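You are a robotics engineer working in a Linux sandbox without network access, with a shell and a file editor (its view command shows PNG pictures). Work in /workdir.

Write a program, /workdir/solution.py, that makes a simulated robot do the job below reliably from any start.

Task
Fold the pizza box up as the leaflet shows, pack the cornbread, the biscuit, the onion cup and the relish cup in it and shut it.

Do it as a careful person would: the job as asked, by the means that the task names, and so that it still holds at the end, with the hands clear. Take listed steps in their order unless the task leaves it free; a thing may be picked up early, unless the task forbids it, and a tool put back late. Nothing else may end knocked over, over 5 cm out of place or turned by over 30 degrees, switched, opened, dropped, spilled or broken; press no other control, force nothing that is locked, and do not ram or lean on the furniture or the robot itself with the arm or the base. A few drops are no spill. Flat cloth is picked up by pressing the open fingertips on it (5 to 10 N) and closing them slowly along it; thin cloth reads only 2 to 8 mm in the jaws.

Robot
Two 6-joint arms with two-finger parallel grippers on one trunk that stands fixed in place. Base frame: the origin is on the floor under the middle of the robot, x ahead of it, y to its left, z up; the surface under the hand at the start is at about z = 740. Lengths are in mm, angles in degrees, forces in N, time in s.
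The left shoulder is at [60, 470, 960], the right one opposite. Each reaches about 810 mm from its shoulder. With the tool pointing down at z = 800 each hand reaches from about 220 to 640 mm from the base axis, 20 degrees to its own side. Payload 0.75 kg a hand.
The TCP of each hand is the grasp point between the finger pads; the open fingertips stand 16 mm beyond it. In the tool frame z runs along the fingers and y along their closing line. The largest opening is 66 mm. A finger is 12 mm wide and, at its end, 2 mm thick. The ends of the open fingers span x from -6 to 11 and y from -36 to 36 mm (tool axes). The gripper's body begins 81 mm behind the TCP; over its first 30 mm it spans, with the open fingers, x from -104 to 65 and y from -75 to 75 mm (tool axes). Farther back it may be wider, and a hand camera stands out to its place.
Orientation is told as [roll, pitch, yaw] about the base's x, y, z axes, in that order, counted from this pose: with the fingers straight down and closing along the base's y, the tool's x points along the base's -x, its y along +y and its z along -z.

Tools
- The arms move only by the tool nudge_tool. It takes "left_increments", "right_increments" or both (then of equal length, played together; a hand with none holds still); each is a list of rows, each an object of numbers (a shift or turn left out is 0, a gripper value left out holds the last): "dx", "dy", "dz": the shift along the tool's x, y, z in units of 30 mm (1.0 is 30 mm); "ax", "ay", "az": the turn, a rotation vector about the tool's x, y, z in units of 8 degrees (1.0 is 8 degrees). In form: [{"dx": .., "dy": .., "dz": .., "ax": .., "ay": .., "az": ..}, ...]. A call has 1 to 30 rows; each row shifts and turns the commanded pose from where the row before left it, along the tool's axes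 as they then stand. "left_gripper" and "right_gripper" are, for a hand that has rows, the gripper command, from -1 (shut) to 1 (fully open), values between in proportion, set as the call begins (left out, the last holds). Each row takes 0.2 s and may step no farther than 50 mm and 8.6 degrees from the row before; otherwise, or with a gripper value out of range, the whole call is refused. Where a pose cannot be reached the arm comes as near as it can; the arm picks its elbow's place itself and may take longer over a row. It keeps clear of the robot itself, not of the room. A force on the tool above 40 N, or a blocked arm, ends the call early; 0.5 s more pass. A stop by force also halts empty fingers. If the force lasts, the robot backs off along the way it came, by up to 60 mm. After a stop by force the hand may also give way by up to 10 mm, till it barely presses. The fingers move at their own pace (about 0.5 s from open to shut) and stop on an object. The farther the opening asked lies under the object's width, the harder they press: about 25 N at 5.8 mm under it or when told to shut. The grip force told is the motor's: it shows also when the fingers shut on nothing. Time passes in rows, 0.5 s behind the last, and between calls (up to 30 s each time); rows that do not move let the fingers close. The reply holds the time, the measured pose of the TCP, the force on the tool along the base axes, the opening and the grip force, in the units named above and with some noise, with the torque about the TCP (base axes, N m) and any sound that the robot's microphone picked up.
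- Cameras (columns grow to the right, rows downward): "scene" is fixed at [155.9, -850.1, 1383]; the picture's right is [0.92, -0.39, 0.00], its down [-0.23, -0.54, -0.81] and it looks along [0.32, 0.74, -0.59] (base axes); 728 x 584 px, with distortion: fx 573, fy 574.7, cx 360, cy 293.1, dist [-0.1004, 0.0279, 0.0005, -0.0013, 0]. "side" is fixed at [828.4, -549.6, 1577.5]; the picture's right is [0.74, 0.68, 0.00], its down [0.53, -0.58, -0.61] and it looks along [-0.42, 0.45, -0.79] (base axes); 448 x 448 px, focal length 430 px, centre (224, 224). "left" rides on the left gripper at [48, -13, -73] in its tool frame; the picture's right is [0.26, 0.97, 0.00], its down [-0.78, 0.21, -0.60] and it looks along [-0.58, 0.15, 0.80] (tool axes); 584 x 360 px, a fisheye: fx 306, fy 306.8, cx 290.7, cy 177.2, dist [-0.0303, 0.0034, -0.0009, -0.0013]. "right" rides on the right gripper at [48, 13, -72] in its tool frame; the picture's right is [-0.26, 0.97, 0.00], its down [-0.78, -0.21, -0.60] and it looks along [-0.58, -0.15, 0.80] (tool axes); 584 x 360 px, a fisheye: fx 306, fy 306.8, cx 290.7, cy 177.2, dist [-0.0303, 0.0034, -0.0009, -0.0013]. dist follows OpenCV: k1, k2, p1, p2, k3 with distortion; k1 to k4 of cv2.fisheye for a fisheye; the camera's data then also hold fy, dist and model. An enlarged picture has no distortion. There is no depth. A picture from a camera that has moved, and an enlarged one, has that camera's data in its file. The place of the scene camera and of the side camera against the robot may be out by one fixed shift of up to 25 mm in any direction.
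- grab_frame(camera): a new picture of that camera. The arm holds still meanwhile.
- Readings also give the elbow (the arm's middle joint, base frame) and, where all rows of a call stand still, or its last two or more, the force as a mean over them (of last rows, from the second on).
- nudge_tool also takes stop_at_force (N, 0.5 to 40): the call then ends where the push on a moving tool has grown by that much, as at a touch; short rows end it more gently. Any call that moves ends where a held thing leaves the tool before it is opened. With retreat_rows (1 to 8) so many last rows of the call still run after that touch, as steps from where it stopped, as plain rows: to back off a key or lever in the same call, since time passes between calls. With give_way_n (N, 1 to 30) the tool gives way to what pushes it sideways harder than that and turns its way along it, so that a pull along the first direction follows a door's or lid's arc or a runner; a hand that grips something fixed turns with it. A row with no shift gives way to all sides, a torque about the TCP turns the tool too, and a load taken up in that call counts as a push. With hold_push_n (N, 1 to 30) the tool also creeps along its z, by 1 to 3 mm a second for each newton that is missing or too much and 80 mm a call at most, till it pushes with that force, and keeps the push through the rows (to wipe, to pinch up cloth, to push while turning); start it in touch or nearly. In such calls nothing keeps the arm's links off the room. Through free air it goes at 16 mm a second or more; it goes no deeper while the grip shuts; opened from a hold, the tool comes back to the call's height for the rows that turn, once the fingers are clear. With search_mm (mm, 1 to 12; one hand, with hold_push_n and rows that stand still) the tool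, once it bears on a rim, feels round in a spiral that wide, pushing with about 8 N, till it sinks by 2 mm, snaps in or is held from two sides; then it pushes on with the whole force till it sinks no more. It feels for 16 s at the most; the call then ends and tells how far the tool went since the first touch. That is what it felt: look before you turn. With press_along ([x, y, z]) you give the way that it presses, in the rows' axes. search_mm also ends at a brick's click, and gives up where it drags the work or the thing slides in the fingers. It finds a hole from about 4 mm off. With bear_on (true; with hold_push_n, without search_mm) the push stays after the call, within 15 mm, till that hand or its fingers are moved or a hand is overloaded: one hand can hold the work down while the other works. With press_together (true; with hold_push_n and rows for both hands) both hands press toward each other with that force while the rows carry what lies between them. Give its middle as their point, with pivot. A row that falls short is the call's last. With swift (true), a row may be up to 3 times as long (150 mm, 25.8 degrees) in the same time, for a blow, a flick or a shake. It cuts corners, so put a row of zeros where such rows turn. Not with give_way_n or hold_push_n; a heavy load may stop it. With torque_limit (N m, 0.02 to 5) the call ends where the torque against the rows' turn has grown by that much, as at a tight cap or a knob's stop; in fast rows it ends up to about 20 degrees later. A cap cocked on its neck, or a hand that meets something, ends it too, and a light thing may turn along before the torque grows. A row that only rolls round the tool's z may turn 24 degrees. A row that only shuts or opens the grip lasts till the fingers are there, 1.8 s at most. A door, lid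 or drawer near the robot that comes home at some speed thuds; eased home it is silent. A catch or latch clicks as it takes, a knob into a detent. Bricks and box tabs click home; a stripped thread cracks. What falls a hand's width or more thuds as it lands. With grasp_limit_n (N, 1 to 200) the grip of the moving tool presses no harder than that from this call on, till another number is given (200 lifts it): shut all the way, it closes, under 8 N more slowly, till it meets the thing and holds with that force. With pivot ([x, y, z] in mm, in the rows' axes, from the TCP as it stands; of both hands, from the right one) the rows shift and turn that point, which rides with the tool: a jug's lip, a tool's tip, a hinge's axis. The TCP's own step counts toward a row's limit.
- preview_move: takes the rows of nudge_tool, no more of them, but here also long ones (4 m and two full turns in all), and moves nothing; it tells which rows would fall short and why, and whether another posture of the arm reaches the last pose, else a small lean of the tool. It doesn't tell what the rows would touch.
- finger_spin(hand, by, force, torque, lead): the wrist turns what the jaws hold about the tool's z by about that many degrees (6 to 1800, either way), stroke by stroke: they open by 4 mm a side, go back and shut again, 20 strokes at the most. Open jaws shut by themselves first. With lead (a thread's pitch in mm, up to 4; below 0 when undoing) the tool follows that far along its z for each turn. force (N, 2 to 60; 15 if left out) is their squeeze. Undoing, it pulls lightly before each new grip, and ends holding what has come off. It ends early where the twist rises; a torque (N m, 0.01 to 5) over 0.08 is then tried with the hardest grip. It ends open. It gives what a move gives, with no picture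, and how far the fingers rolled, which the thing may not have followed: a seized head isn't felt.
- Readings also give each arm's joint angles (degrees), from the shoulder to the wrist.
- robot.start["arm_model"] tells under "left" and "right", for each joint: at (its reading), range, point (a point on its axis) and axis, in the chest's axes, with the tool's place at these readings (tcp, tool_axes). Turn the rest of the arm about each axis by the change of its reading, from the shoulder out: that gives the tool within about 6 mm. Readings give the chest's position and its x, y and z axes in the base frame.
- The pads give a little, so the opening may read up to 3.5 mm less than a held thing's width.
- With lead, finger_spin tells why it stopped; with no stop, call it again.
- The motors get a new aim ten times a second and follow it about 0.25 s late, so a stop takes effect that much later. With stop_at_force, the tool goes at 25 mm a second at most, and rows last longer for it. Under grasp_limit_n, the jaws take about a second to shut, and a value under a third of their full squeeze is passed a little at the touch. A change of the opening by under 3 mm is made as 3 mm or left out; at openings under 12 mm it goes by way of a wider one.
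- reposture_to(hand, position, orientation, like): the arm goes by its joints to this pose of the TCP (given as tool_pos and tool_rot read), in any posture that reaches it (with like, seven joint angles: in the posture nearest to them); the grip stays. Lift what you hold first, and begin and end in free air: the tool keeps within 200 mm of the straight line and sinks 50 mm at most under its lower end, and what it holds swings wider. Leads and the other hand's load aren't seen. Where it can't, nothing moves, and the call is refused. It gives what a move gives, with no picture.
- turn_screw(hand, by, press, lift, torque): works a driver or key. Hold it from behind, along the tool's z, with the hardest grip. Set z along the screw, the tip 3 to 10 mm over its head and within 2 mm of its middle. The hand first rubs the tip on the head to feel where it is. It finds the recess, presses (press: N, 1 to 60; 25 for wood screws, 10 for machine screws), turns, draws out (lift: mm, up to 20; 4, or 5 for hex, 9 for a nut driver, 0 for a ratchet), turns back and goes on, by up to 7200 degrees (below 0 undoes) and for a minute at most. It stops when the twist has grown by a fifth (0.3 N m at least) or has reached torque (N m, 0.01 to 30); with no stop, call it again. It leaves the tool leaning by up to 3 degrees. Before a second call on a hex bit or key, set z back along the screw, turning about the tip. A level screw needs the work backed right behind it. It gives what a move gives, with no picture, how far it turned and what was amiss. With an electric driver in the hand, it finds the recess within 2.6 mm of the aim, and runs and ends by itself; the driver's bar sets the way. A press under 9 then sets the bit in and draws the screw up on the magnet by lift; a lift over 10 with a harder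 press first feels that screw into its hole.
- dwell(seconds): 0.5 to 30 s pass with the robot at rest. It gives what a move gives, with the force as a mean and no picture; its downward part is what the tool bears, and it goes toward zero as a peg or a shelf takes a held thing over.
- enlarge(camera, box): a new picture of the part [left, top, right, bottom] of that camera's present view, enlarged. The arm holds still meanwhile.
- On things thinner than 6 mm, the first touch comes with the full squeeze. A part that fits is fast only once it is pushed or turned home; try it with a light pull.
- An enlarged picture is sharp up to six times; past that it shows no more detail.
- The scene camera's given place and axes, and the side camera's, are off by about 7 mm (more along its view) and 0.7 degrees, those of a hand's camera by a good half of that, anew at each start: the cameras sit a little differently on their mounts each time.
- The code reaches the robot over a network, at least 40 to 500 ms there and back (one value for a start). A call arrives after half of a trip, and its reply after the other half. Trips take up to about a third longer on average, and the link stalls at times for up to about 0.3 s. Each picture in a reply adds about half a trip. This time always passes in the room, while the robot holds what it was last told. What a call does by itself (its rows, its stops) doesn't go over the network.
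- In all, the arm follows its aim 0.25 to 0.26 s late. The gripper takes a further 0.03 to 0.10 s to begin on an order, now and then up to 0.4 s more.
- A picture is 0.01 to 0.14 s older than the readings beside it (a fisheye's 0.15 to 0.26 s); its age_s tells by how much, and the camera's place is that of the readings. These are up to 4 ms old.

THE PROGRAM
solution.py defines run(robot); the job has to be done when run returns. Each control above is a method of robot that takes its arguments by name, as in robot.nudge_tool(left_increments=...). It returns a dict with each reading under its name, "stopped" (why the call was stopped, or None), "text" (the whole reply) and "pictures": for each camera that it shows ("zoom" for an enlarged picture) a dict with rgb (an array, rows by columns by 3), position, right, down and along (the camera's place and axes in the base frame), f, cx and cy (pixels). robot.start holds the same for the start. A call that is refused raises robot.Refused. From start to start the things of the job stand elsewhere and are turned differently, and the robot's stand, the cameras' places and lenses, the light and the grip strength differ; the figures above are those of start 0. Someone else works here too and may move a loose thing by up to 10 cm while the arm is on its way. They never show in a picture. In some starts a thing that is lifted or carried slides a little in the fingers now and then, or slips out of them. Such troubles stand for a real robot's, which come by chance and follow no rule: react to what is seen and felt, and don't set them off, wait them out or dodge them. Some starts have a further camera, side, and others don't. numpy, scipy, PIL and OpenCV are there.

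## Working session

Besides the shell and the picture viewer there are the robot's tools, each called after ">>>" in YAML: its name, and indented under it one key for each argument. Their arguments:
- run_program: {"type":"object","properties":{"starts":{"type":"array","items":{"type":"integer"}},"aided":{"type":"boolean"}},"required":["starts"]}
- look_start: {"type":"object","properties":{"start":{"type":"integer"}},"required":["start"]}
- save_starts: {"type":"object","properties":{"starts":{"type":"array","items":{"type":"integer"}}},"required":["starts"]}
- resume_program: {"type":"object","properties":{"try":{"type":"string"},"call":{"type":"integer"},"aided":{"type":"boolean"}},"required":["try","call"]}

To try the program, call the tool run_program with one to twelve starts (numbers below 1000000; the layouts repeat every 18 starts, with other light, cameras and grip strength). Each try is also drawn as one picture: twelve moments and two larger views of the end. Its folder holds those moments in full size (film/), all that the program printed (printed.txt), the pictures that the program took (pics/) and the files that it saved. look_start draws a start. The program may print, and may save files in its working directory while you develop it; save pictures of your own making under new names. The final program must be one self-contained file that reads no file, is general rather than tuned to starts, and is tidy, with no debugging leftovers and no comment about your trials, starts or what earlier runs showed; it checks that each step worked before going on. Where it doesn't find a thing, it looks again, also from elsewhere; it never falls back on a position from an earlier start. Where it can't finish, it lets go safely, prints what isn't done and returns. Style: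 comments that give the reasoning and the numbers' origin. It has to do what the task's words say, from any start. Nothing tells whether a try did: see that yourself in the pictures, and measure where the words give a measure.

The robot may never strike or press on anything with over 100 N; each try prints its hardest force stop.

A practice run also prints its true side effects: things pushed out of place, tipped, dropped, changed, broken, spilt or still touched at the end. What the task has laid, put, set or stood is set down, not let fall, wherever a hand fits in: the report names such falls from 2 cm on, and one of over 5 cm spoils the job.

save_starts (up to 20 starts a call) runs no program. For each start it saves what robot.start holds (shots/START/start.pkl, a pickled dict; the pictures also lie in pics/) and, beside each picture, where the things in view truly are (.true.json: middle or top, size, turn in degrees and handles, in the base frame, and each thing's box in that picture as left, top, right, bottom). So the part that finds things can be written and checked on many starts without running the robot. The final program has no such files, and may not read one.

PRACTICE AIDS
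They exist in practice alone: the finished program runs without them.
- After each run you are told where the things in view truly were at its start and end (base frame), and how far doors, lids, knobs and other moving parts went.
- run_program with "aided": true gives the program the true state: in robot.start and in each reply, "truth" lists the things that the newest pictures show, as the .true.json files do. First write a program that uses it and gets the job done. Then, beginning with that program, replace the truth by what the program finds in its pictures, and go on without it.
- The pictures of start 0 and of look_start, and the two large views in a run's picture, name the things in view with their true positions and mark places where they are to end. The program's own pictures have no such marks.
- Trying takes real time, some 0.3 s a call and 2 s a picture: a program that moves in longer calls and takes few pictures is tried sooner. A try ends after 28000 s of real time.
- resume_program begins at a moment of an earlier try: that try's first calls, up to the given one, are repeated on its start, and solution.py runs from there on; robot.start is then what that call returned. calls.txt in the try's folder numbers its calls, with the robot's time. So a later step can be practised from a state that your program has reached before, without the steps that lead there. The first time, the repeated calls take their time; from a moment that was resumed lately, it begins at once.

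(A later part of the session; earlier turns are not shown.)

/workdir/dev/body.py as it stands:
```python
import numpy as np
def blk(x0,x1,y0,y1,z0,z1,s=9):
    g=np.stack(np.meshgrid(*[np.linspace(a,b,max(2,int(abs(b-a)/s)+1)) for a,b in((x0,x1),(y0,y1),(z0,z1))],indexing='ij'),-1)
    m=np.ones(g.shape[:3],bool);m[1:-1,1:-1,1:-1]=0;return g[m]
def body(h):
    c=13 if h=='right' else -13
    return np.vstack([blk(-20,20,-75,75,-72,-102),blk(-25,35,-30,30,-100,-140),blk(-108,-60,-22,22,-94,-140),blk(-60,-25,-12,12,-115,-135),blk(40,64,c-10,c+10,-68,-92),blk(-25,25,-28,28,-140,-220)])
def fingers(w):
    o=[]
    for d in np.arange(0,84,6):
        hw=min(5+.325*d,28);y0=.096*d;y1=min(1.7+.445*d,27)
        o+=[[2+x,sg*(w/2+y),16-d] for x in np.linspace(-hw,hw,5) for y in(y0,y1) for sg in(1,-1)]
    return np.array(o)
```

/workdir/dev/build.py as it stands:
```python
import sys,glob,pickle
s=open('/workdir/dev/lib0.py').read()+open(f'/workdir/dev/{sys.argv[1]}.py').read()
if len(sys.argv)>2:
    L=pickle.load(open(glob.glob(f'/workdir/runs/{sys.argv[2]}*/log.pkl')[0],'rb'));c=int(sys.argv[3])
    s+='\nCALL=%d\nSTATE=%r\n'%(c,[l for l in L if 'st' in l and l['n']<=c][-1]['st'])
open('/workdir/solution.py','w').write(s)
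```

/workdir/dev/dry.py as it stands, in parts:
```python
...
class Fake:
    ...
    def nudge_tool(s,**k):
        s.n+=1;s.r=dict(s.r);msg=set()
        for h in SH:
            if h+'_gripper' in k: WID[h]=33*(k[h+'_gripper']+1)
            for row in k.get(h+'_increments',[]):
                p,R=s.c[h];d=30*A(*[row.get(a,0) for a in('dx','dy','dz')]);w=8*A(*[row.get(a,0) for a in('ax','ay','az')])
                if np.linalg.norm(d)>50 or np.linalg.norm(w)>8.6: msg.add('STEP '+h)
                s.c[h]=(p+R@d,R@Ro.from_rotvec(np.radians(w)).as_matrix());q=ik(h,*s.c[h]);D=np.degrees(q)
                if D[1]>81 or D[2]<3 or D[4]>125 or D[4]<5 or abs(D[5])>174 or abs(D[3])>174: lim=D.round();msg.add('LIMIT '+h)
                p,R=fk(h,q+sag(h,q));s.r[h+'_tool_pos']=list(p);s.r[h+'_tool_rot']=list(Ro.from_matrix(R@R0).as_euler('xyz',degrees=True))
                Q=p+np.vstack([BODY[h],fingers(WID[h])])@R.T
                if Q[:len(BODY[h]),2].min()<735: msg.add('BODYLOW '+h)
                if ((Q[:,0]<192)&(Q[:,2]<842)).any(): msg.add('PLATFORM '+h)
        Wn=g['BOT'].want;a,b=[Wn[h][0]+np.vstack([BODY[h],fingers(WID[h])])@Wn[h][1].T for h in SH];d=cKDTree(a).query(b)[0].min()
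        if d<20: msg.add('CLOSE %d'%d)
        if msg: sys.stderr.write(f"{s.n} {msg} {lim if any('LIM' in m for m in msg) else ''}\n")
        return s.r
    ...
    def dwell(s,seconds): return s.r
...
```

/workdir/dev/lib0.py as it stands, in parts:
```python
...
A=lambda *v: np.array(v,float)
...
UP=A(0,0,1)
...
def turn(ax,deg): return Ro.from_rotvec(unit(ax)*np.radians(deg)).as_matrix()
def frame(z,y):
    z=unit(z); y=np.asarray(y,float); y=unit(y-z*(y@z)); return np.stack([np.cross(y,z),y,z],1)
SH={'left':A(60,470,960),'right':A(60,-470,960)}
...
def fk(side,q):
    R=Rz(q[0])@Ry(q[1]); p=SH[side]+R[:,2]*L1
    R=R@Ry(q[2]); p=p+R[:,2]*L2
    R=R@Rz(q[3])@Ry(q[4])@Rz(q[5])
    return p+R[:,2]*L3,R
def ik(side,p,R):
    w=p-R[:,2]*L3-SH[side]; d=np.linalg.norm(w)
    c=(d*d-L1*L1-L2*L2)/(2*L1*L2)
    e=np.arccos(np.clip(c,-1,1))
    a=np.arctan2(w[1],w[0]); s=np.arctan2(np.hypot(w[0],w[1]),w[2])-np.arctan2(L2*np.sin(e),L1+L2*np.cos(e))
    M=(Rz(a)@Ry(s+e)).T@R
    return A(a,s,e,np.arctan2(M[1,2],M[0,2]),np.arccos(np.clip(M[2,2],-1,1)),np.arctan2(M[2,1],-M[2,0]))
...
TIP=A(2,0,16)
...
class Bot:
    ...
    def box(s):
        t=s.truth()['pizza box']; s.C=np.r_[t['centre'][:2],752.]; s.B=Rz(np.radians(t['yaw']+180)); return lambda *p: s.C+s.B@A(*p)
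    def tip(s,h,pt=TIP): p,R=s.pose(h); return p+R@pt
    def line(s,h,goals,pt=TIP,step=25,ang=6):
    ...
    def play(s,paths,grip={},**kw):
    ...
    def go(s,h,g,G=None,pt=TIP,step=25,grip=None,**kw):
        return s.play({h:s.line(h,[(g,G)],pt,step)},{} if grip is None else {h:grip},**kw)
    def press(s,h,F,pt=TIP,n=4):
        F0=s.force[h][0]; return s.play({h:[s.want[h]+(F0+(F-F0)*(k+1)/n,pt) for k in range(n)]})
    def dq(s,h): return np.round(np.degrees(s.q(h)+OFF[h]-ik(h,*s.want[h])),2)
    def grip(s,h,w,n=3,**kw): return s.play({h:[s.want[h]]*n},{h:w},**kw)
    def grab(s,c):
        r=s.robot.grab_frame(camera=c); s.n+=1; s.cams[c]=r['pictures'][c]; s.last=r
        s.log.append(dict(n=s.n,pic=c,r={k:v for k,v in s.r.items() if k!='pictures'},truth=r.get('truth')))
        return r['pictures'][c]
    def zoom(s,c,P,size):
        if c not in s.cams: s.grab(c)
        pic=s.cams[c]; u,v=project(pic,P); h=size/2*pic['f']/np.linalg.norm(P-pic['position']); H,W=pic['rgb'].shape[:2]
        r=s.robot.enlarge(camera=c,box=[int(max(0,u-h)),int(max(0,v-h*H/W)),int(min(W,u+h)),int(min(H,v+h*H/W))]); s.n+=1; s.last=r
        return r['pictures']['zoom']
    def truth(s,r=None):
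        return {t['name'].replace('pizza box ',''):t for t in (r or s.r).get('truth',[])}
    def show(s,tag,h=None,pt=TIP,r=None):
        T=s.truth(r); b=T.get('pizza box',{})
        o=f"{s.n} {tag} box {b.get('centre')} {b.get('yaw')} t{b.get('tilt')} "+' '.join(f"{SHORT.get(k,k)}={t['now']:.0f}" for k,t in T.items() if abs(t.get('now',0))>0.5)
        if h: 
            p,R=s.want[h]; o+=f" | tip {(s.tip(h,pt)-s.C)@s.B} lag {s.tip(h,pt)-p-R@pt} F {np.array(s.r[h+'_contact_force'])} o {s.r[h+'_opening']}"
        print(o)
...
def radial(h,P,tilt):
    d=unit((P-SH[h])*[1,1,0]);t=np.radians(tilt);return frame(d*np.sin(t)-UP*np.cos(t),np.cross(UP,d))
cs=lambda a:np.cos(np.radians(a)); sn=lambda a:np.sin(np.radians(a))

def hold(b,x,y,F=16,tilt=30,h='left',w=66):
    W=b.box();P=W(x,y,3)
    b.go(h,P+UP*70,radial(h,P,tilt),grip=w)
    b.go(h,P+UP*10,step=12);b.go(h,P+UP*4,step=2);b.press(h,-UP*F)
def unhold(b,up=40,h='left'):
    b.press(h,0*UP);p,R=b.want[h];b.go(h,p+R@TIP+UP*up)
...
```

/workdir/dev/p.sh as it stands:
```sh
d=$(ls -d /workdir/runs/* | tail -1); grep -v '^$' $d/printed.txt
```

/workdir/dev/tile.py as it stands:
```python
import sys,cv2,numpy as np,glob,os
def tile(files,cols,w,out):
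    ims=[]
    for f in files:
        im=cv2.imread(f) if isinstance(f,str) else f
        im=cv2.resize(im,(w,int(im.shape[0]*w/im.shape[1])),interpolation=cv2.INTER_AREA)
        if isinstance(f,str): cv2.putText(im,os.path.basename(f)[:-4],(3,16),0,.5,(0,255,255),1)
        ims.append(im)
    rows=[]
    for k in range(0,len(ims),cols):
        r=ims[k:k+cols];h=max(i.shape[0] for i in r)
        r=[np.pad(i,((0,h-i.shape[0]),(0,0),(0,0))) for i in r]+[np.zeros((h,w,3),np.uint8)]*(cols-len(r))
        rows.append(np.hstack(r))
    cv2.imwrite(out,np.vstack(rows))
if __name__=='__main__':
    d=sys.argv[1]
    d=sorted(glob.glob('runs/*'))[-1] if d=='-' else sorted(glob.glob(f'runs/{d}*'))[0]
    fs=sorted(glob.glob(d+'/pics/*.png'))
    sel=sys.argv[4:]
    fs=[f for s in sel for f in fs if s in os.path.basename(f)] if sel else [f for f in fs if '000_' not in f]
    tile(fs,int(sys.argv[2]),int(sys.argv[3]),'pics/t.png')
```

View /workdir/pics/t.png

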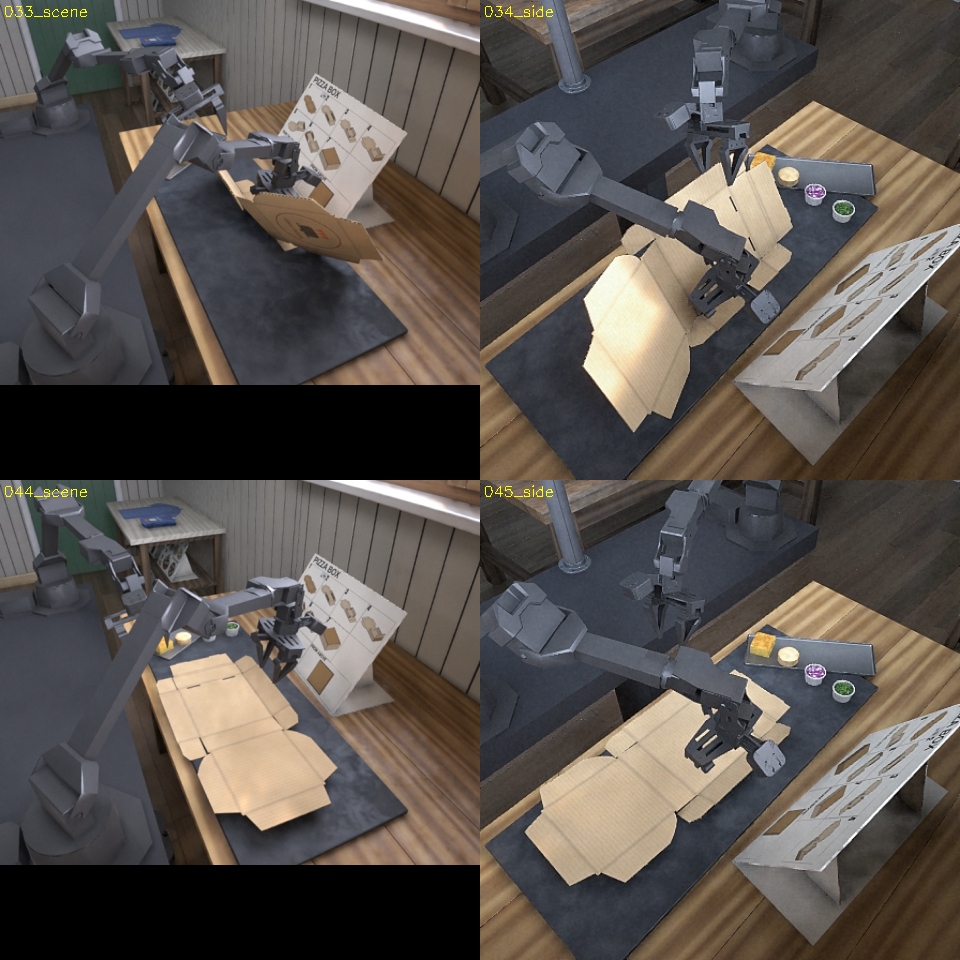

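```bash
cd /workdir
cat >> dev/lib0.py <<'E'
def okq(h,P,R,pt):
    q=np.degrees(ik(h,P-R@pt,R));return q[1]<77 and q[2]>22 and 12<q[4]<122 and abs(q[5])<170 and abs(q[3])<170
def lean(h,Ps,R,pt,axis=X,a0=0):
    for a in sorted(range(-56,57,2),key=lambda a:abs(a-a0)):
        Q=turn(axis,a)@R
        if all(okq(h,P,Q,pt) for P in Ps): return Q
    print('NO LEAN',h,Ps);raise RuntimeError
def across(b,h): return frame(-UP,b.B@X*(1 if h=='left' else -1))
def fing(R,d,w=66,back=0): return A(2,np.sign(R[:,1]@d)*(w/2+.096*back),16-back)
def xlean(b,h,Ps,r,pt,a0=0):
    T=turn(b.B@Y,-r);return lean(h,Ps,T@across(b,h),pt,T@b.B@X,a0)
def settle(b,h,pt,n=2,lim=12):
    p,R=b.want[h];g=p+R@pt;c=g.copy()
    for k in range(n):
        c+=g-b.tip(h,pt);c=g+(c-g)*min(1,lim/np.linalg.norm(c-g));b.go(h,c,pt=pt,step=3)
def park(b,h,z=150):
    p,R=b.want[h];t=p+R@TIP;t[2]=max(t[2],752+z);P=A(330,230 if h=='left' else -430,752+z+40)
    b.play({h:b.line(h,[(t,None),(P,radial(h,P,0))],step=35,ang=7)})
def side(b,s,a0):
    h='right';y=-55;W=b.box();f=fing(across(b,h),s*X)
    arc=lambda a:W(s*(91.5+42*cs(a)+2*sn(a)),y,1.5+42*sn(a)-2*cs(a))
    P=W(s*153,y,4 if s>0 else -7);R=xlean(b,h,[P,P+UP*60],-s*14,f)
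    b.go(h,P+UP*70,R,f,grip=66)
    hold(b,0,62,20);W=b.box()
    b.go(h,P,pt=f,step=10);b.go(h,P-s*X*18,pt=f,step=5);b.show('under',h,f)
    b.play({h:b.line(h,[(arc(x),None) for x in np.arange(a0,146,5)],f,10)});b.show('arc',h,f)
    settle(b,h,f);dwell(b,3);b.show('settled',h,f);b.show('holder','left')
    b.play({h:b.line(h,[(arc(x),None) for x in np.arange(140,65,-10)],f,10)});b.go(h,W(s*115,y,90),pt=f);b.show('set',h,f)
def ear(b,h,s,e,ang,w=26):
    W=b.box();f=fing(across(b,h),-s*X,w,18)
    Ps=[W(s*x,e*y,52) for x,y in((117,125),(95,125),(76,122),(66,113),(66,93+11-23.5/np.tan(np.radians(180-ang))))]
    R=xlean(b,h,Ps,0,f)
    b.go(h,Ps[0]+UP*50,R,f,grip=w);b.go(h,Ps[0],pt=f,step=10)
    b.play({h:b.line(h,[(P,None) for P in Ps[1:-1]],f,7)});b.show('ear half',h,f)
    b.go(h,Ps[-1],pt=f,step=7);settle(b,h,f,1);dwell(b,3);b.show('ear',h,f)
    b.go(h,Ps[-2],pt=f,step=10);b.go(h,Ps[-2]+UP*50,pt=f);b.show('ear set')
E
cat > dev/e9.py <<'E'
def main(b):
    b.box()
    side(b,1,15);side(b,-1,0)
    b.grab('side')
    ear(b,'right',-1,-1,150);ear(b,'right',1,-1,150)
    unhold(b,80);hold(b,-45,50)
    ear(b,'right',1,1,142)
    unhold(b,100);park(b,'left');hold(b,20,-50,h='right',tilt=15)
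    ear(b,'left',-1,1,142)
    unhold(b,100,'right');park(b,'left');park(b,'right');W=b.box()
    b.grab('scene');b.zoom('side',W(0,0,20),420);b.zoom('scene',W(0,0,20),420)
E
python3 dev/build.py e9 019 37; python3 dev/dry.py 0 415 -153
```

```text
dry ok8 {'CLOSE 1'} 
9 {'CLOSE 6'} 
10 {'CLOSE 6'} 
20 {'CLOSE 8'} 
21 {'CLOSE 5'} 
22 {'CLOSE 5'} 
36 {'CLOSE 19'} 
49 {'CLOSE 17'} 
52 {'CLOSE 19'} 
53 {'CLOSE 19'} 
54 {'CLOSE 2'} 
```

```bash
cd /workdir && sed -i 's/R=xlean(b,h,\[P,P+UP\*60\],-s\*14,f)/R=xlean(b,h,[P,P+UP*60],-s*14,f,22)/; s/R=xlean(b,h,Ps,0,f)/R=xlean(b,h,Ps,0,f,16 if h=="right" else -16)/' dev/lib0.py && sed -i "s/unhold(b,100);park(b,'left');hold/park(b,'right');unhold(b,100);park(b,'left');hold/" dev/e9.py; python3 dev/build.py e9 019 37; python3 dev/dry.py 0 415 -153
```

```text
dry ok21 {'CLOSE 15'} 
22 {'CLOSE 15'} 
49 {'CLOSE 17'} 
52 {'CLOSE 19'} 
```

>>> resume_program:
  try: "019_start0"
  call: 37
  aided: true

```text
start 0: the program ran to its end; ended at 212 s after 80 calls; force stops 0; side effects: none; picture: runs/020_start0/film.png
truly, at the start (base frame, mm): pizza box middle [452.0, -150.0, 753.0], turned -179.0 degrees; cornbread middle [334.0, 158.0, 770.0], turned -68.0 degrees; pizza box inside top [452.0, -151.0, 755.0], turned -179.0 degrees; biscuit middle [406.0, 170.0, 769.0], turned 103.0 degrees; onion cup middle [490.0, 164.0, 766.0], turned 91.0 degrees; relish cup middle [569.0, 165.0, 766.0], turned 91.0 degrees; sheet pan middle [435.0, 220.0, 757.0], turned 126.0 degrees; pizza box right side middle [334.0, -151.0, 753.0], turned to 0.0 degrees (shut 90.0, open 0.0); pizza box right front ear middle [333.0, -29.0, 753.0], turned to -0.0 degrees (shut 90.0, open 0.0); black packing board middle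 [453.0, -171.0, 746.0], turned -89.0 degrees; pizza box front wall middle [451.0, -26.0, 753.0], turned to -0.0 degrees (shut 90.0, open 0.0); pizza box right back ear middle [336.0, -274.0, 753.0], turned to 0.0 degrees (shut 90.0, open 0.0); pizza box inner wall middle [450.0, 33.0, 753.0], turned to 0.0 degrees (shut 90.0, open 0.0); pizza box wall top middle [451.0, 3.0, 753.0], turned to -0.0 degrees (shut 90.0, open 0.0); pizza box back wall middle [454.0, -273.0, 753.0], turned to -0.0 degrees (shut 90.0, open 0.0); pizza box left side middle [570.0, -148.0, 753.0], turned to 0.0 degrees (shut 90.0, open 0.0)
truly, at the end (base frame, mm): pizza box middle [415.0, -166.0, 753.0], turned 178.0 degrees; cornbread middle [334.0, 158.0, 770.0], turned -68.0 degrees; pizza box inside top [415.0, -168.0, 755.0], turned 178.0 degrees; biscuit middle [406.0, 170.0, 769.0], turned 103.0 degrees; onion cup middle [490.0, 164.0, 766.0], turned 91.0 degrees; relish cup middle [569.0, 165.0, 766.0], turned 91.0 degrees; pizza box right lid wing middle [299.0, -407.0, 755.0], turned to 0.0 degrees (shut 90.0, open 0.0); pizza box lid middle [407.0, -407.0, 755.0], turned to -1.5 degrees (shut 90.0, open 0.0); sheet pan middle [435.0, 220.0, 757.0], turned 126.0 degrees; pizza box lid flap middle [404.0, -520.0, 755.0], turned to 0.0 degrees (shut 90.0, open 0.0); pizza box right back ear middle [293.0, -284.0, 756.0], turned to 0.0 degrees (shut 90.0, open 0.0); pizza box back wall middle [411.0, -289.0, 754.0], turned to 1.4 degrees (shut 90.0, open 0.0); pizza box left lid wing middle [515.0, -414.0, 755.0], turned to 1.3 degrees (shut 90.0, open 0.0); pizza box left back ear middle [509.0, -292.0, 779.0], turned to -1.3 degrees (shut 90.0, open 0.0); pizza box inner wall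 middle [421.0, 17.0, 754.0], turned to 0.1 degrees (shut 90.0, open 0.0); pizza box wall top middle [420.0, -13.0, 754.0], turned to 0.1 degrees (shut 90.0, open 0.0)
truly, parts that move: pizza box right side turns from 90 (shut) to 0 (open) degrees: 0 at the start, 0 to 10.4 on the way, 4.6 at the end; pizza box right front ear turns from 90 (shut) to 0 (open) degrees: -0 at the start, -0 to 0.1 on the way, 0.1 at the end; pizza box front wall turns from 90 (shut) to 0 (open) degrees: -0 at the start, -0.6 to 1.5 on the way, 0 at the end; pizza box right back ear turns from 90 (shut) to 0 (open) degrees: 0 at the start, 0 to 0 on the way, 0 at the end; pizza box inner wall turns from 90 (shut) to 0 (open) degrees: 0 at the start, 0 to 0.1 on the way, 0.1 at the end; pizza box wall top turns from 90 (shut) to 0 (open) degrees: -0 at the start, -0 to 0.5 on the way, 0.1 at the end; pizza box back wall turns from 90 (shut) to 0 (open) degrees: -0 at the start, -0.5 to 27.4 on the way, 1.4 at the end; pizza box left side turns from 90 (shut) to 0 (open) degrees: 0 at the start, 0 to 134.9 on the way, 77.5 at the end
```

```bash
cd /workdir && tail -3 runs/019*/calls.txt; sh dev/p.sh | cut -c1-200; python3 dev/tile.py - 2 560
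```

```text
35 53.1 s nudge_tool
36 53.2 s grab_frame
37 53.5 s grab_frame
44 under box [415.0, -153.0, 753.0] 179.0 t0 fw=1 fbe=1 fs=23 bw=7 ns=1 | tip [137.6 -57.7   4.7] lag [ 3.5 -2.4  0.7] F [13.6  3.  -1.5] o 66.0
45 arc box [410.0, -154.0, 753.0] 177.0 t0 fw=1 fbe=-8 fs=117 bw=7 ns=1 | tip [ 71.4 -63.6  34.8] lag [13.  -8.8  7.6] F [11.8  1.2  3.3] o 66.0
48 settled box [410.0, -154.0, 753.0] 177.0 t0 fs=134 fbe=-5 bw=4 ffe=-1 ns=1 | tip [ 62.2 -57.1  30.5] lag [ 12.2 -10.    7.1] F [ 0.4 -3.2 -0.6] o 66.0
48 holder box [410.0, -154.0, 753.0] 177.0 t0 fs=134 fbe=-5 bw=4 ffe=-1 ns=1 | tip [-3.2 63.2  7.1] lag [-2.1  1.2  0.1] F [ 5.7 -8.1 21.7] o 66.0
50 set box [410.0, -154.0, 753.0] 177.0 t0 fs=77 fbe=-2 ffe=-1 ns=1 bw=4 | tip [113.  -54.8  85. ] lag [-2.   0.2 -5. ] F [-0.9 -0.1 -3.9] o 66.0
57 under box [411.0, -156.0, 753.0] 177.0 t0 ns=1 ffe=-1 fs=77 bw=5 | tip [-149.3  -51.2   -9.6] lag [-13.1   1.6  -2.6] F [-16.2  -8.6  15.8] o 66.0
58 arc box [414.0, -159.0, 753.0] 179.0 t0 bw=6 ns=5 ffe=-1 fs=77 | tip [-58.8 -55.5  27.2] lag [-0.6 -0.5 -0.1] F [-4.2 -3.2  2.1] o 66.0
61 settled box [414.0, -159.0, 753.0] 179.0 t0 bw=6 ns=5 ffe=-1 fs=77 | tip [-57.9 -55.2  27. ] lag [-1.  -1.6 -0.8] F [-4.6 -5.   1.3] o 66.0
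61 holder box [414.0, -159.0, 753.0] 179.0 t0 bw=6 ns=5 ffe=-1 fs=77 | tip [-4.7 69.1  6.6] lag [-3.3  5.4 -0.4] F [-6.  10.1 27.8] o 65.8
63 set box [414.0, -159.0, 753.0] 179.0 t0 ffe=-1 ns=5 fs=77 bw=6 | tip [-116.7  -55.6   91.5] lag [-1.8 -0.5  1.5] F [-1.4 -1.4 -6.2] o 66.0
67 ear half box [415.0, -159.0, 753.0] 179.0 t0 bw=6 ffe=-1 ns=5 fs=77 | tip [ -66.9 -114.6   50.1] lag [-1.  -1.6 -1.9] F [-5.6 -4.2  1. ] o 26.0
70 ear box [415.0, -159.0, 753.0] 179.0 t0 ns=5 bw=6 ffe=-1 fs=77 | tip [-65.3 -61.6  52.2] lag [ 0.5 -1.8 -1.4] F [-4.9 -4.3  1. ] o 26.0
72 ear set box [415.0, -159.0, 753.0] 179.0 t0 ffe=-1 bw=6 fs=77 ns=5
75 ear half box [415.0, -159.0, 754.0] 179.0 t0 fbe=2 ffe=-1 fs=121 fwg=1 | tip [  73.1 -125.8   52.9] lag [  6.9 -12.9   0.9] F [13.8  0.2 -2.7] o 25.2
78 ear box [414.0, -159.0, 753.0] 179.0 t0 fs=131 ffe=-1 ns=5 | tip [ 66.9 -62.3  53. ] lag [ 7.8 -8.7  2.9] F [ 6.5 -1.   1.3] o 25.5
80 ear set box [414.0, -159.0, 753.0] 179.0 t0 ffe=-1 bw=1 fs=78 ns=5
89 ear half box [416.0, -164.0, 754.0] 179.0 t0 ffe=2 fw=-1 ns=5 fs=121 bw=1 | tip [ 73.7 109.6  54.8] lag [ 7.7 -3.5  2.8] F [16.5 10.2 -2.8] o 25.0
92 ear box [415.0, -164.0, 753.0] 178.0 t0 fs=130 ns=5 bw=1 | tip [66.9 73.8 54.5] lag [2.5 0.7 5.5] F [7.3 5.3 0.7] o 25.6
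94 ear set box [415.0, -164.0, 753.0] 178.0 t0 ffe=1 ns=5 fs=78 bw=1
105 ear half box [416.0, -166.0, 753.0] 178.0 t0 bw=1 fs=78 fbe=-1 ns=5 | tip [-66.9 112.1  52.6] lag [-0.9 -0.8  0.6] F [-5.   6.7  2.1] o 26.0
108 ear box [416.0, -166.0, 753.0] 178.0 t0 bw=1 ns=5 fs=78 fbe=-1 | tip [-64.8  73.1  52.3] lag [ 1.9  1.1 -1. ] F [-6.6 13.1  2.2] o 26.0
110 ear set box [416.0, -166.0, 753.0] 178.0 t0 bw=1 fs=78 fbe=-1 ns=5
```

View /workdir/pics/t.png

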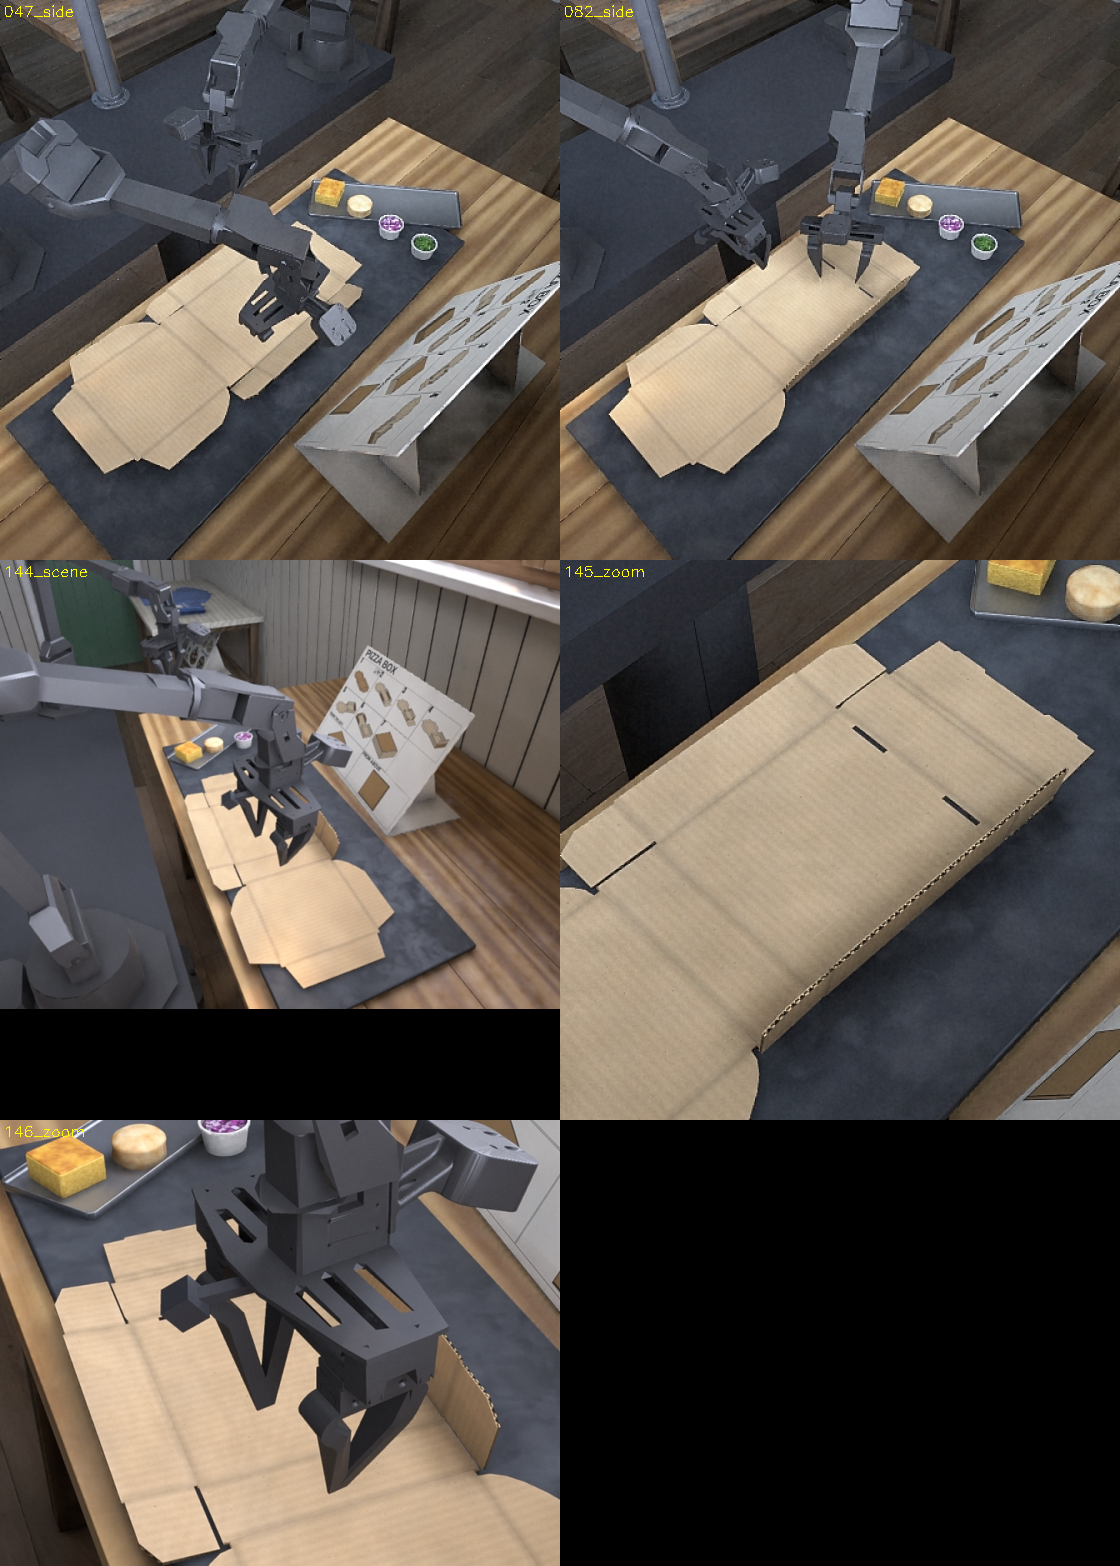

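```bash
cd /workdir
python3 - <<'E'
s=open('dev/lib0.py').read()
s=s[:s.index('def side(b')]+'''
def drag(b,h,x,y,goal,n=3):
    W=b.box();P=W(x,y,4);b.go(h,P+UP*80,frame(-UP,Y) if h=='right' else radial(h,P,25),grip=66);b.go(h,P,step=10);b.press(h,-UP*10)
    for k in range(n):
        d=np.r_[goal-np.array(b.truth()['pizza box']['centre'][:2]),0]
        if np.linalg.norm(d)<3: break
        p,R=b.want[h];b.go(h,p+R@TIP+d*1.15,step=6);b.show('drag',h)
    unhold(b,60,h)
def roll(b):
    W=b.box();h='right';L='left';y=65;f=fing(across(b,L),-X)
    u=lambda a:A(-cs(a),0,sn(a))
    def arc(t):
        k=min(1,t/25);return W(*(A(91.5,y,1.5)+183*u(t)+(43.5-12*k)*u(1.18*t)+(8.5-7*k)*u(1.18*t-90)))
    G=lambda t:xlean(b,L,[arc(t)],np.interp(t,[4,12],[13,25]),f,np.interp(t,[0,62],[-18,-26]))
    b.go(h,W(102,-50,60),frame(A(-sn(10),0,-cs(10)),b.B@Y));b.go(h,W(102,-50,10),step=12);b.go(h,W(102,-50,4),step=2);b.press(h,-UP*18);W=b.box()
    b.go(L,W(-153,y,60),G(0),f);b.go(L,W(-153,y,-5),pt=f,step=10);b.go(L,W(-135,y,-6),pt=f,step=5);b.show('under',L,f)
    b.play({L:b.line(L,[(arc(t),G(t)) for t in np.r_[1:6,6:63:2]],f,10)});b.show('rolled',L,f)
    p,R=b.want[L];g=p+R@f
    for w in (44,22,0): b.play({L:b.line(L,[(g,None)],fing(R,-X,w),4)},{L:w})
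    dwell(b,2);b.show('pinched',L)
    b.press(h,0*UP);b.go(h,W(135,-50,50),step=8);b.go(h,W(130,-150,130));b.show('unpinned',L)
    b.go(L,W(-91.5,y,38),xlean(b,L,[W(-91.5,y,38)],0,TIP,-20),step=12);dwell(b,2);b.show('down',L)
    b.grip(L,66);b.go(L,W(-91.5,y,100));b.show('free')
def side(b,s,a0):
    h='right';y=-55;W=b.box();f=fing(across(b,h),s*X)
    arc=lambda a:W(s*(91.5+42*cs(a)+2*sn(a)),y,1.5+42*sn(a)-2*cs(a))
    P=arc(a0-8)+s*X*20;R=xlean(b,h,[P,P+UP*60],-s*14,f,22)
    b.go(h,P+UP*70,R,f,grip=66)
    hold(b,0,62,20,36);W=b.box()
    b.go(h,P,pt=f,step=10)
    b.play({h:b.line(h,[(arc(x),None) for x in np.arange(a0-8,146,5)],f,10)});b.show('arc',h,f)
    settle(b,h,f);dwell(b,3);b.show('settled',h,f);b.show('holder','left')
    b.play({h:b.line(h,[(arc(x),None) for x in np.arange(140,65,-10)],f,10)});b.go(h,W(s*115,y,90),pt=f);b.show('set',h,f)
def ear(b,s,e,ang):
    W=b.box();h='right';d0=-1 if e*s>0 else 1
    def at(a):
        d=b.B@A(-s*sn(a),e*cs(a),0)
        return W(s*94,e*93,30+3*sn(a))+42*d,frame(-UP,np.cross(UP,d*e*d0))
    P,R=at(0)
    b.go(h,P+UP*55,R,grip=40);b.go(h,P,step=10);b.grip(h,0);b.show('pinch',h)
    b.play({h:b.line(h,[at(a) for a in np.linspace(0,70,11)[1:]],ang=8)});b.show('ear half',h)
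    b.play({h:b.line(h,[at(a) for a in np.linspace(70,ang,13)[1:]],ang=8)});dwell(b,3);b.show('ear',h);print(b.dq(h),b.r['right_torque'])
    b.play({h:b.line(h,[at(a) for a in np.linspace(ang,85,10)[1:]],ang=8)});b.grip(h,30);b.go(h,at(85)[0]+UP*55);b.show('ear set')
'''
open('dev/lib0.py','w').write(s)
E
cat > dev/e9.py <<'E'
def main(b):
    drag(b,'right',0,-70,A(402,-205));b.grab('side')
    roll(b)
    side(b,1,28);side(b,-1,48)
    b.grab('side')
    unhold(b,80);hold(b,30,175,tilt=35)
    ear(b,-1,-1,150);ear(b,1,-1,150);ear(b,-1,1,145)
    unhold(b,40);hold(b,-40,175,tilt=35)
    ear(b,1,1,145)
    park(b,'right');unhold(b,100);park(b,'left');W=b.box()
    b.zoom('side',W(0,0,20),420)
E
python3 dev/build.py e9; python3 dev/dry.py 0 402 -205
```

```text
dry ok12 {'PLATFORM left'} 
13 {'PLATFORM left'} 
54 {'LIMIT right'} [ 20.  15. 118.  25.  50. 174.]
70 {'CLOSE 14'} 
71 {'CLOSE 3'} 
72 {'CLOSE 11'} 
73 {'CLOSE 2'} 
75 {'CLOSE 5'} 
76 {'CLOSE 5'} 
79 {'CLOSE 14'} 
80 {'CLOSE 4'} 
81 {'CLOSE 3'} 
82 {'CLOSE 2'} 
83 {'CLOSE 2'} 
```

```bash
cd /workdir && python3 - <<'E'
s=open('dev/dry.py').read()
s=s.replace("d=cKDTree(a).query(b)[0].min()","dd=cKDTree(a).query(b)[0];d=dd.min()").replace("msg.add('CLOSE %d'%d)","msg.add('CLOSE %d at %s L %s R %s'%(d,(b[dd.argmin()]-g['BOT'].C).round(),(Wn['left'][0]-g['BOT'].C).round(),(Wn['right'][0]-g['BOT'].C).round()))")
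open('dev/dry.py','w').write(s)
E
sed -i 's/R=xlean(b,h,\[P,P+UP\*60\],-s\*14,f,22)/R=xlean(b,h,[P,P+UP*60],-14 if s>0 else 4,f,22)/' dev/lib0.py; python3 dev/build.py e9; python3 dev/dry.py 0 402 -205
```

```text
dry ok12 {'PLATFORM left'} 
13 {'PLATFORM left'} 
54 {'LIMIT right'} [ 23.  17. 114.  16.  55. 174.]
70 {'CLOSE 14 at [-76. 244. 204.] L [ 22. 182.  21.] R [-96. 135. 101.]'} 
71 {'CLOSE 3 at [-50. 159.  90.] L [ 22. 182.  21.] R [-96. 135.  46.]'} 
72 {'CLOSE 11 at [-70. 162. 108.] L [ 22. 182.  21.] R [-96. 135.  46.]'} 
73 {'CLOSE 2 at [ 12. 156. 189.] L [ 22. 182.  21.] R [-55. 107.  49.]'} 
75 {'CLOSE 5 at [-60. 171. 121.] L [ 22. 182.  21.] R [-52.  96.  49.]'} 
76 {'CLOSE 5 at [-60. 171. 121.] L [ 22. 182.  21.] R [-52.  96.  49.]'} 
79 {'CLOSE 14 at [ 25. 126. 198.] L [ 22. 182.  61.] R [-52.  96. 104.]'} 
80 {'CLOSE 4 at [-59. 161. 206.] L [-47. 181.  87.] R [-52.  96. 104.]'} 
81 {'CLOSE 3 at [-70. 169. 186.] L [-47. 181.  27.] R [-52.  96. 104.]'} 
82 {'CLOSE 2 at [-59. 161. 176.] L [-47. 181.  21.] R [-52.  96. 104.]'} 
83 {'CLOSE 2 at [-59. 161. 176.] L [-47. 181.  21.] R [-52.  96. 104.]'} 
```

```bash
cd /workdir && python3 - <<'E'
s=open('dev/lib0.py').read()
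s=s.replace("""        return s.play({h:s.line(h,[(g,G)],pt,step)},""","""        goals=[(g,G)]
        if G is not None and np.trace(G.T@s.want[h][1])<1:
            m,M=fk(h,(ik(h,*s.want[h])+ik(h,g-G@pt,G))/2);goals.insert(0,((s.want[h][0]+s.want[h][1]@pt+g)/2,M))
        return s.play({h:s.line(h,goals,pt,step)},""")
s=s.replace("def hold(b,x,y,F=16,tilt=30,h='left',w=66):","def hold(b,x,y,F=16,tilt=30,h='left',w=66,az=None):").replace("b.go(h,P+UP*70,radial(h,P,tilt),grip=w)","b.go(h,P+UP*70,radial(h,P if az is None else SH[h]+A(cs(az),sn(az),0),tilt),grip=w)")
open('dev/lib0.py','w').write(s)
s=open('dev/e9.py').read()
s=s.replace("hold(b,30,175,tilt=35)","hold(b,50,192,az=-100)").replace("    unhold(b,40);hold(b,-40,175,tilt=35)","    park(b,'right',80);unhold(b,40);hold(b,-45,185)")
open('dev/e9.py','w').write(s)
E
python3 dev/build.py e9; python3 dev/dry.py 0 402 -205
```

```text
dry ok12 {'PLATFORM left'} 
13 {'PLATFORM left'} 
74 {'CLOSE 0 at [ 29. 163. 152.] L [ 48. 199.  22.] R [-55. 107.  49.]'} 
```

```bash
cd /workdir && sed -i 's/hold(b,50,192,az=-100)/hold(b,60,188,az=-70,w=44)/' dev/e9.py; python3 dev/build.py e9; python3 dev/dry.py 0 402 -205
```

```text
dry ok12 {'PLATFORM left'} 
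13 {'PLATFORM left'} 
74 {'CLOSE 2 at [ 38. 166. 143.] L [ 55. 195.  22.] R [-55. 107.  49.]'} 
76 {'CLOSE 15 at [ 53. 129. 161.] L [ 55. 195.  22.] R [-52.  96.  49.]'} 
77 {'CLOSE 15 at [ 53. 129. 161.] L [ 55. 195.  22.] R [-52.  96.  49.]'} 
```

```bash
cd /workdir && sed -i 's/hold(b,60,188,az=-70,w=44)/hold(b,66,194,az=-72,w=34,tilt=37,F=22)/' dev/e9.py; python3 dev/build.py e9; python3 dev/dry.py 0 402 -205
```

```text
dry ok12 {'PLATFORM left'} 
13 {'PLATFORM left'} 
74 {'CLOSE 10 at [ 38. 166. 161.] L [ 60. 203.  21.] R [-55. 107.  49.]'} 
```

>>> run_program:
  starts: [0]
  aided: true

```text
start 0: the program ran to its end; ended at 158 s after 74 calls; force stops 0; side effects: pz box left back ear is still touched; picture: runs/021_start0/film.png
truly, at the start (base frame, mm): pizza box middle [452.0, -150.0, 753.0], turned -179.0 degrees; cornbread middle [334.0, 158.0, 770.0], turned -68.0 degrees; pizza box inside top [452.0, -151.0, 755.0], turned -179.0 degrees; biscuit middle [406.0, 170.0, 769.0], turned 103.0 degrees; onion cup middle [490.0, 164.0, 766.0], turned 91.0 degrees; relish cup middle [569.0, 165.0, 766.0], turned 91.0 degrees; sheet pan middle [435.0, 220.0, 757.0], turned 126.0 degrees; pizza box right side middle [334.0, -151.0, 753.0], turned to 0.0 degrees (shut 90.0, open 0.0); pizza box right front ear middle [333.0, -29.0, 753.0], turned to -0.0 degrees (shut 90.0, open 0.0); black packing board middle [453.0, -171.0, 746.0], turned -89.0 degrees; pizza box front wall middle [451.0, -26.0, 753.0], turned to -0.0 degrees (shut 90.0, open 0.0); pizza box right back ear middle [336.0, -274.0, 753.0], turned to 0.0 degrees (shut 90.0, open 0.0); pizza box inner wall middle [450.0, 33.0, 753.0], turned to 0.0 degrees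 (shut 90.0, open 0.0); pizza box wall top middle [451.0, 3.0, 753.0], turned to -0.0 degrees (shut 90.0, open 0.0); pizza box back wall middle [454.0, -273.0, 753.0], turned to -0.0 degrees (shut 90.0, open 0.0); pizza box left side middle [570.0, -148.0, 753.0], turned to 0.0 degrees (shut 90.0, open 0.0)
truly, at the end (base frame, mm): pizza box middle [409.0, -182.0, 754.0], turned 173.0 degrees; cornbread middle [334.0, 159.0, 770.0], turned -68.0 degrees; pizza box inside top [409.0, -184.0, 755.0], turned 173.0 degrees; biscuit middle [406.0, 170.0, 769.0], turned 103.0 degrees; onion cup middle [490.0, 164.0, 766.0], turned 91.0 degrees; relish cup middle [569.0, 165.0, 766.0], turned 91.0 degrees; pizza box left back ear middle [493.0, -315.0, 780.0], turned to -1.9 degrees (shut 90.0, open 0.0); pizza box inner wall middle [430.0, -1.0, 753.0], turned to 0.1 degrees (shut 90.0, open 0.0); pizza box wall top middle [427.0, -30.0, 754.0], turned to -0.1 degrees (shut 90.0, open 0.0); pizza box left front ear middle [520.0, -71.0, 779.0], turned to -1.2 degrees (shut 90.0, open 0.0); pizza box front wall middle [423.0, -59.0, 754.0], turned to 0.2 degrees (shut 90.0, open 0.0); pizza box back wall middle [395.0, -304.0, 759.0], turned to 10.7 degrees (shut 90.0, open 0.0); pizza box left lid wing middle [489.0, -435.0, 779.0], turned to 1.3 degrees (shut 90.0, open 0.0); pizza box left side middle [506.0, -193.0, 780.0], turned to 77.8 degrees (shut 90.0, open 0.0); pizza box lid middle [382.0, -420.0, 778.0], turned to -2.0 degrees (shut 90.0, open 0.0); black packing board middle [453.0, -171.0, 746.0], turned -89.0 degrees
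truly, parts that move: pizza box right side turns from 90 (shut) to 0 (open) degrees: 0 at the start, 0 to 91.8 on the way, 46 at the end; pizza box right front ear turns from 90 (shut) to 0 (open) degrees: -0 at the start, -0 to -0 on the way, -0 at the end; pizza box front wall turns from 90 (shut) to 0 (open) degrees: -0 at the start, -2.1 to 1 on the way, 0.2 at the end; pizza box right back ear turns from 90 (shut) to 0 (open) degrees: 0 at the start, -4.8 to 0 on the way, -1.1 at the end; pizza box inner wall turns from 90 (shut) to 0 (open) degrees: 0 at the start, 0 to 1.2 on the way, 0.1 at the end; pizza box wall top turns from 90 (shut) to 0 (open) degrees: -0 at the start, -0.1 to 0.4 on the way, -0.1 at the end; pizza box back wall turns from 90 (shut) to 0 (open) degrees: -0 at the start, -0 to 31 on the way, 10.7 at the end; pizza box left side turns from 90 (shut) to 0 (open) degrees: 0 at the start, 0 to 135.6 on the way, 77.8 at the end
```

```bash
cd /workdir && sh dev/p.sh | cut -c1-200; python3 dev/tile.py - 3 420
```

```text
4 drag box [410.0, -195.0, 753.0] -180.0 t0  | tip [ -59.6 -128.3    4.3] lag [-1.   3.9  0.3] F [6.9 6.2 3.8] o 65.6
5 drag box [402.0, -205.0, 753.0] 180.0 t0  | tip [ -69.4 -140.1    4.1] lag [-1.4  3.4  0.1] F [6.1 6.  4.6] o 65.6
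15 under box [402.0, -206.0, 753.0] -180.0 t0  | tip [-143.8   64.1   -6.9] lag [-8.8 -0.9 -0.9] F [-8.  16.   3.6] o 66.0
17 rolled box [444.0, -205.0, 830.0] 180.0 t57 fs=56 ns=9 fbe=1 bw=27 fw=1 fwg=6 | tip [-23.9  58.3 185.9] lag [-18.9  -6.7  -6.9] F [-14.9  19.8  -4.8] o 66.0
21 pinched box [448.0, -205.0, 832.0] 179.0 t59 fs=59 ns=6 fbe=1 bw=31 fw=1 | tip [-13.   61.4 183.4] lag [-8.  -3.6 -9.4] F [  8.6 -18.2  -0.3] o 2.0
24 unpinned box [455.0, -204.0, 841.0] 179.0 t55 ns=8 bw=17 lid=2 fbe=1 fw=1 fwg=2 | tip [-12.   62.  189.1] lag [-7.  -3.  -3.7] F [  6.8 -14.3   1.2] o 2.0
26 down box [411.0, -196.0, 760.0] -178.0 t4 ns=86 fw=1 fbe=2 fwg=1 bw=9 nbe=-4 | tip [-87.4  66.   39.3] lag [4.1 1.  1.3] F [-6.5 14.3  2.4] o 2.2
28 free box [421.0, -197.0, 753.0] 179.0 t0 ns=46 fbe=1 fwg=1 bw=9 lid=-2
35 arc box [415.0, -196.0, 753.0] 177.0 t0 fbe=-10 fs=125 bw=8 ns=46 | tip [ 66.7 -62.7  34.5] lag [ 8.3 -7.8  7.2] F [12.3  0.1  0.9] o 66.0
38 settled box [415.0, -196.0, 753.0] 177.0 t0 fs=136 fbe=-10 bw=8 ffe=-2 ns=46 | tip [ 62.2 -58.6  30.2] lag [ 11.1 -11.4   8.6] F [ 7.5 -3.6  1. ] o 66.0
38 holder box [415.0, -196.0, 753.0] 177.0 t0 fs=136 fbe=-10 bw=8 ffe=-2 ns=46 | tip [-3.3 60.   7.7] lag [-4.3  0.   0.7] F [ 0.8 -2.3 20.5] o 66.0
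40 set box [415.0, -196.0, 753.0] 177.0 t0 fs=78 fbe=-2 ffe=-1 ns=46 bw=7 | tip [113.5 -54.1  87.4] lag [-1.5  1.  -2.6] F [-1.1 -0.5 -4.7] o 66.0
47 arc box [428.0, -197.0, 753.0] -179.0 t0 ns=92 nbe=-5 bw=8 ffe=-1 fs=77 | tip [-76.4 -52.6  23.7] lag [-18.    3.4  -3.6] F [-15.   -3.3   4.7] o 66.0
50 settled box [439.0, -195.0, 754.0] -175.0 t0 ns=91 nbe=-5 bw=8 ffe=-1 fs=77 | tip [-61.7 -55.8  25. ] lag [-14.7   0.5  -6.4] F [-5.8 -0.9 -8.7] o 66.0
50 holder box [439.0, -195.0, 754.0] -175.0 t0 ns=91 nbe=-5 bw=8 ffe=-1 fs=77 | tip [ 2.7 71.3  7.5] lag [5.2 8.1 0.5] F [-1.   5.  22.5] o 65.8
52 set box [439.0, -195.0, 753.0] -175.0 t0 ns=52 nbe=-2 ffe=-1 fs=77 bw=8 | tip [-116.5  -56.4   91.5] lag [-1.6 -1.3  1.5] F [-1.4 -1.5 -5.6] o 66.0
62 pinch box [441.0, -199.0, 754.0] -175.0 t0 nbe=-1 ffe=-1 bw=8 ns=46 lid=-2 | tip [ -97.  -136.7   27.8] lag [-2.9 -1.9 -2.2] F [1.1 1.3 2.1] o 0.0
63 ear half box [441.0, -199.0, 754.0] -175.0 t0 nbe=-1 bw=8 ffe=-1 ns=46 lid=-2 fbe=-2 | tip [ -57.9 -110.1   30.4] lag [-3.1 -3.  -2.4] F [-7.9 -4.   1.4] o 0.0
65 ear box [441.0, -199.0, 754.0] -175.0 t0 ns=46 nbe=-1 ffe=-1 bw=8 fs=77 | tip [-73.7 -57.6  30.3] lag [-0.6 -1.  -1.2] F [ 5.8  4.1 -3.4] o 0.0
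[-0.   0.1  0.2 -0.2 -0.1  0.2] [-0.04, 0.1, -0.06]
68 ear set box [441.0, -199.0, 754.0] -175.0 t0 ffe=-1 nbe=-1 bw=8 ns=46 fbe=-2 lid=-2
71 pinch box [438.0, -198.0, 754.0] -176.0 t0 fbe=-4 iw=1 ffe=-1 fw=-2 bw=8 fwg=1 fs=86 lid=-2 | tip [  92.4 -134.6   29. ] lag [-1.7  0.3 -1. ] F [3.8 1.7 5.9] o 2.4
  !! 72 stopped in row 10 (right hand): the arm was blocked; the commanded pose is now the measured one [] None
72 abort box [409.0, -182.0, 754.0] 174.0 t0 fbe=-2 ffe=-1 bw=10 fwg=1 fs=78 lid=-2
```

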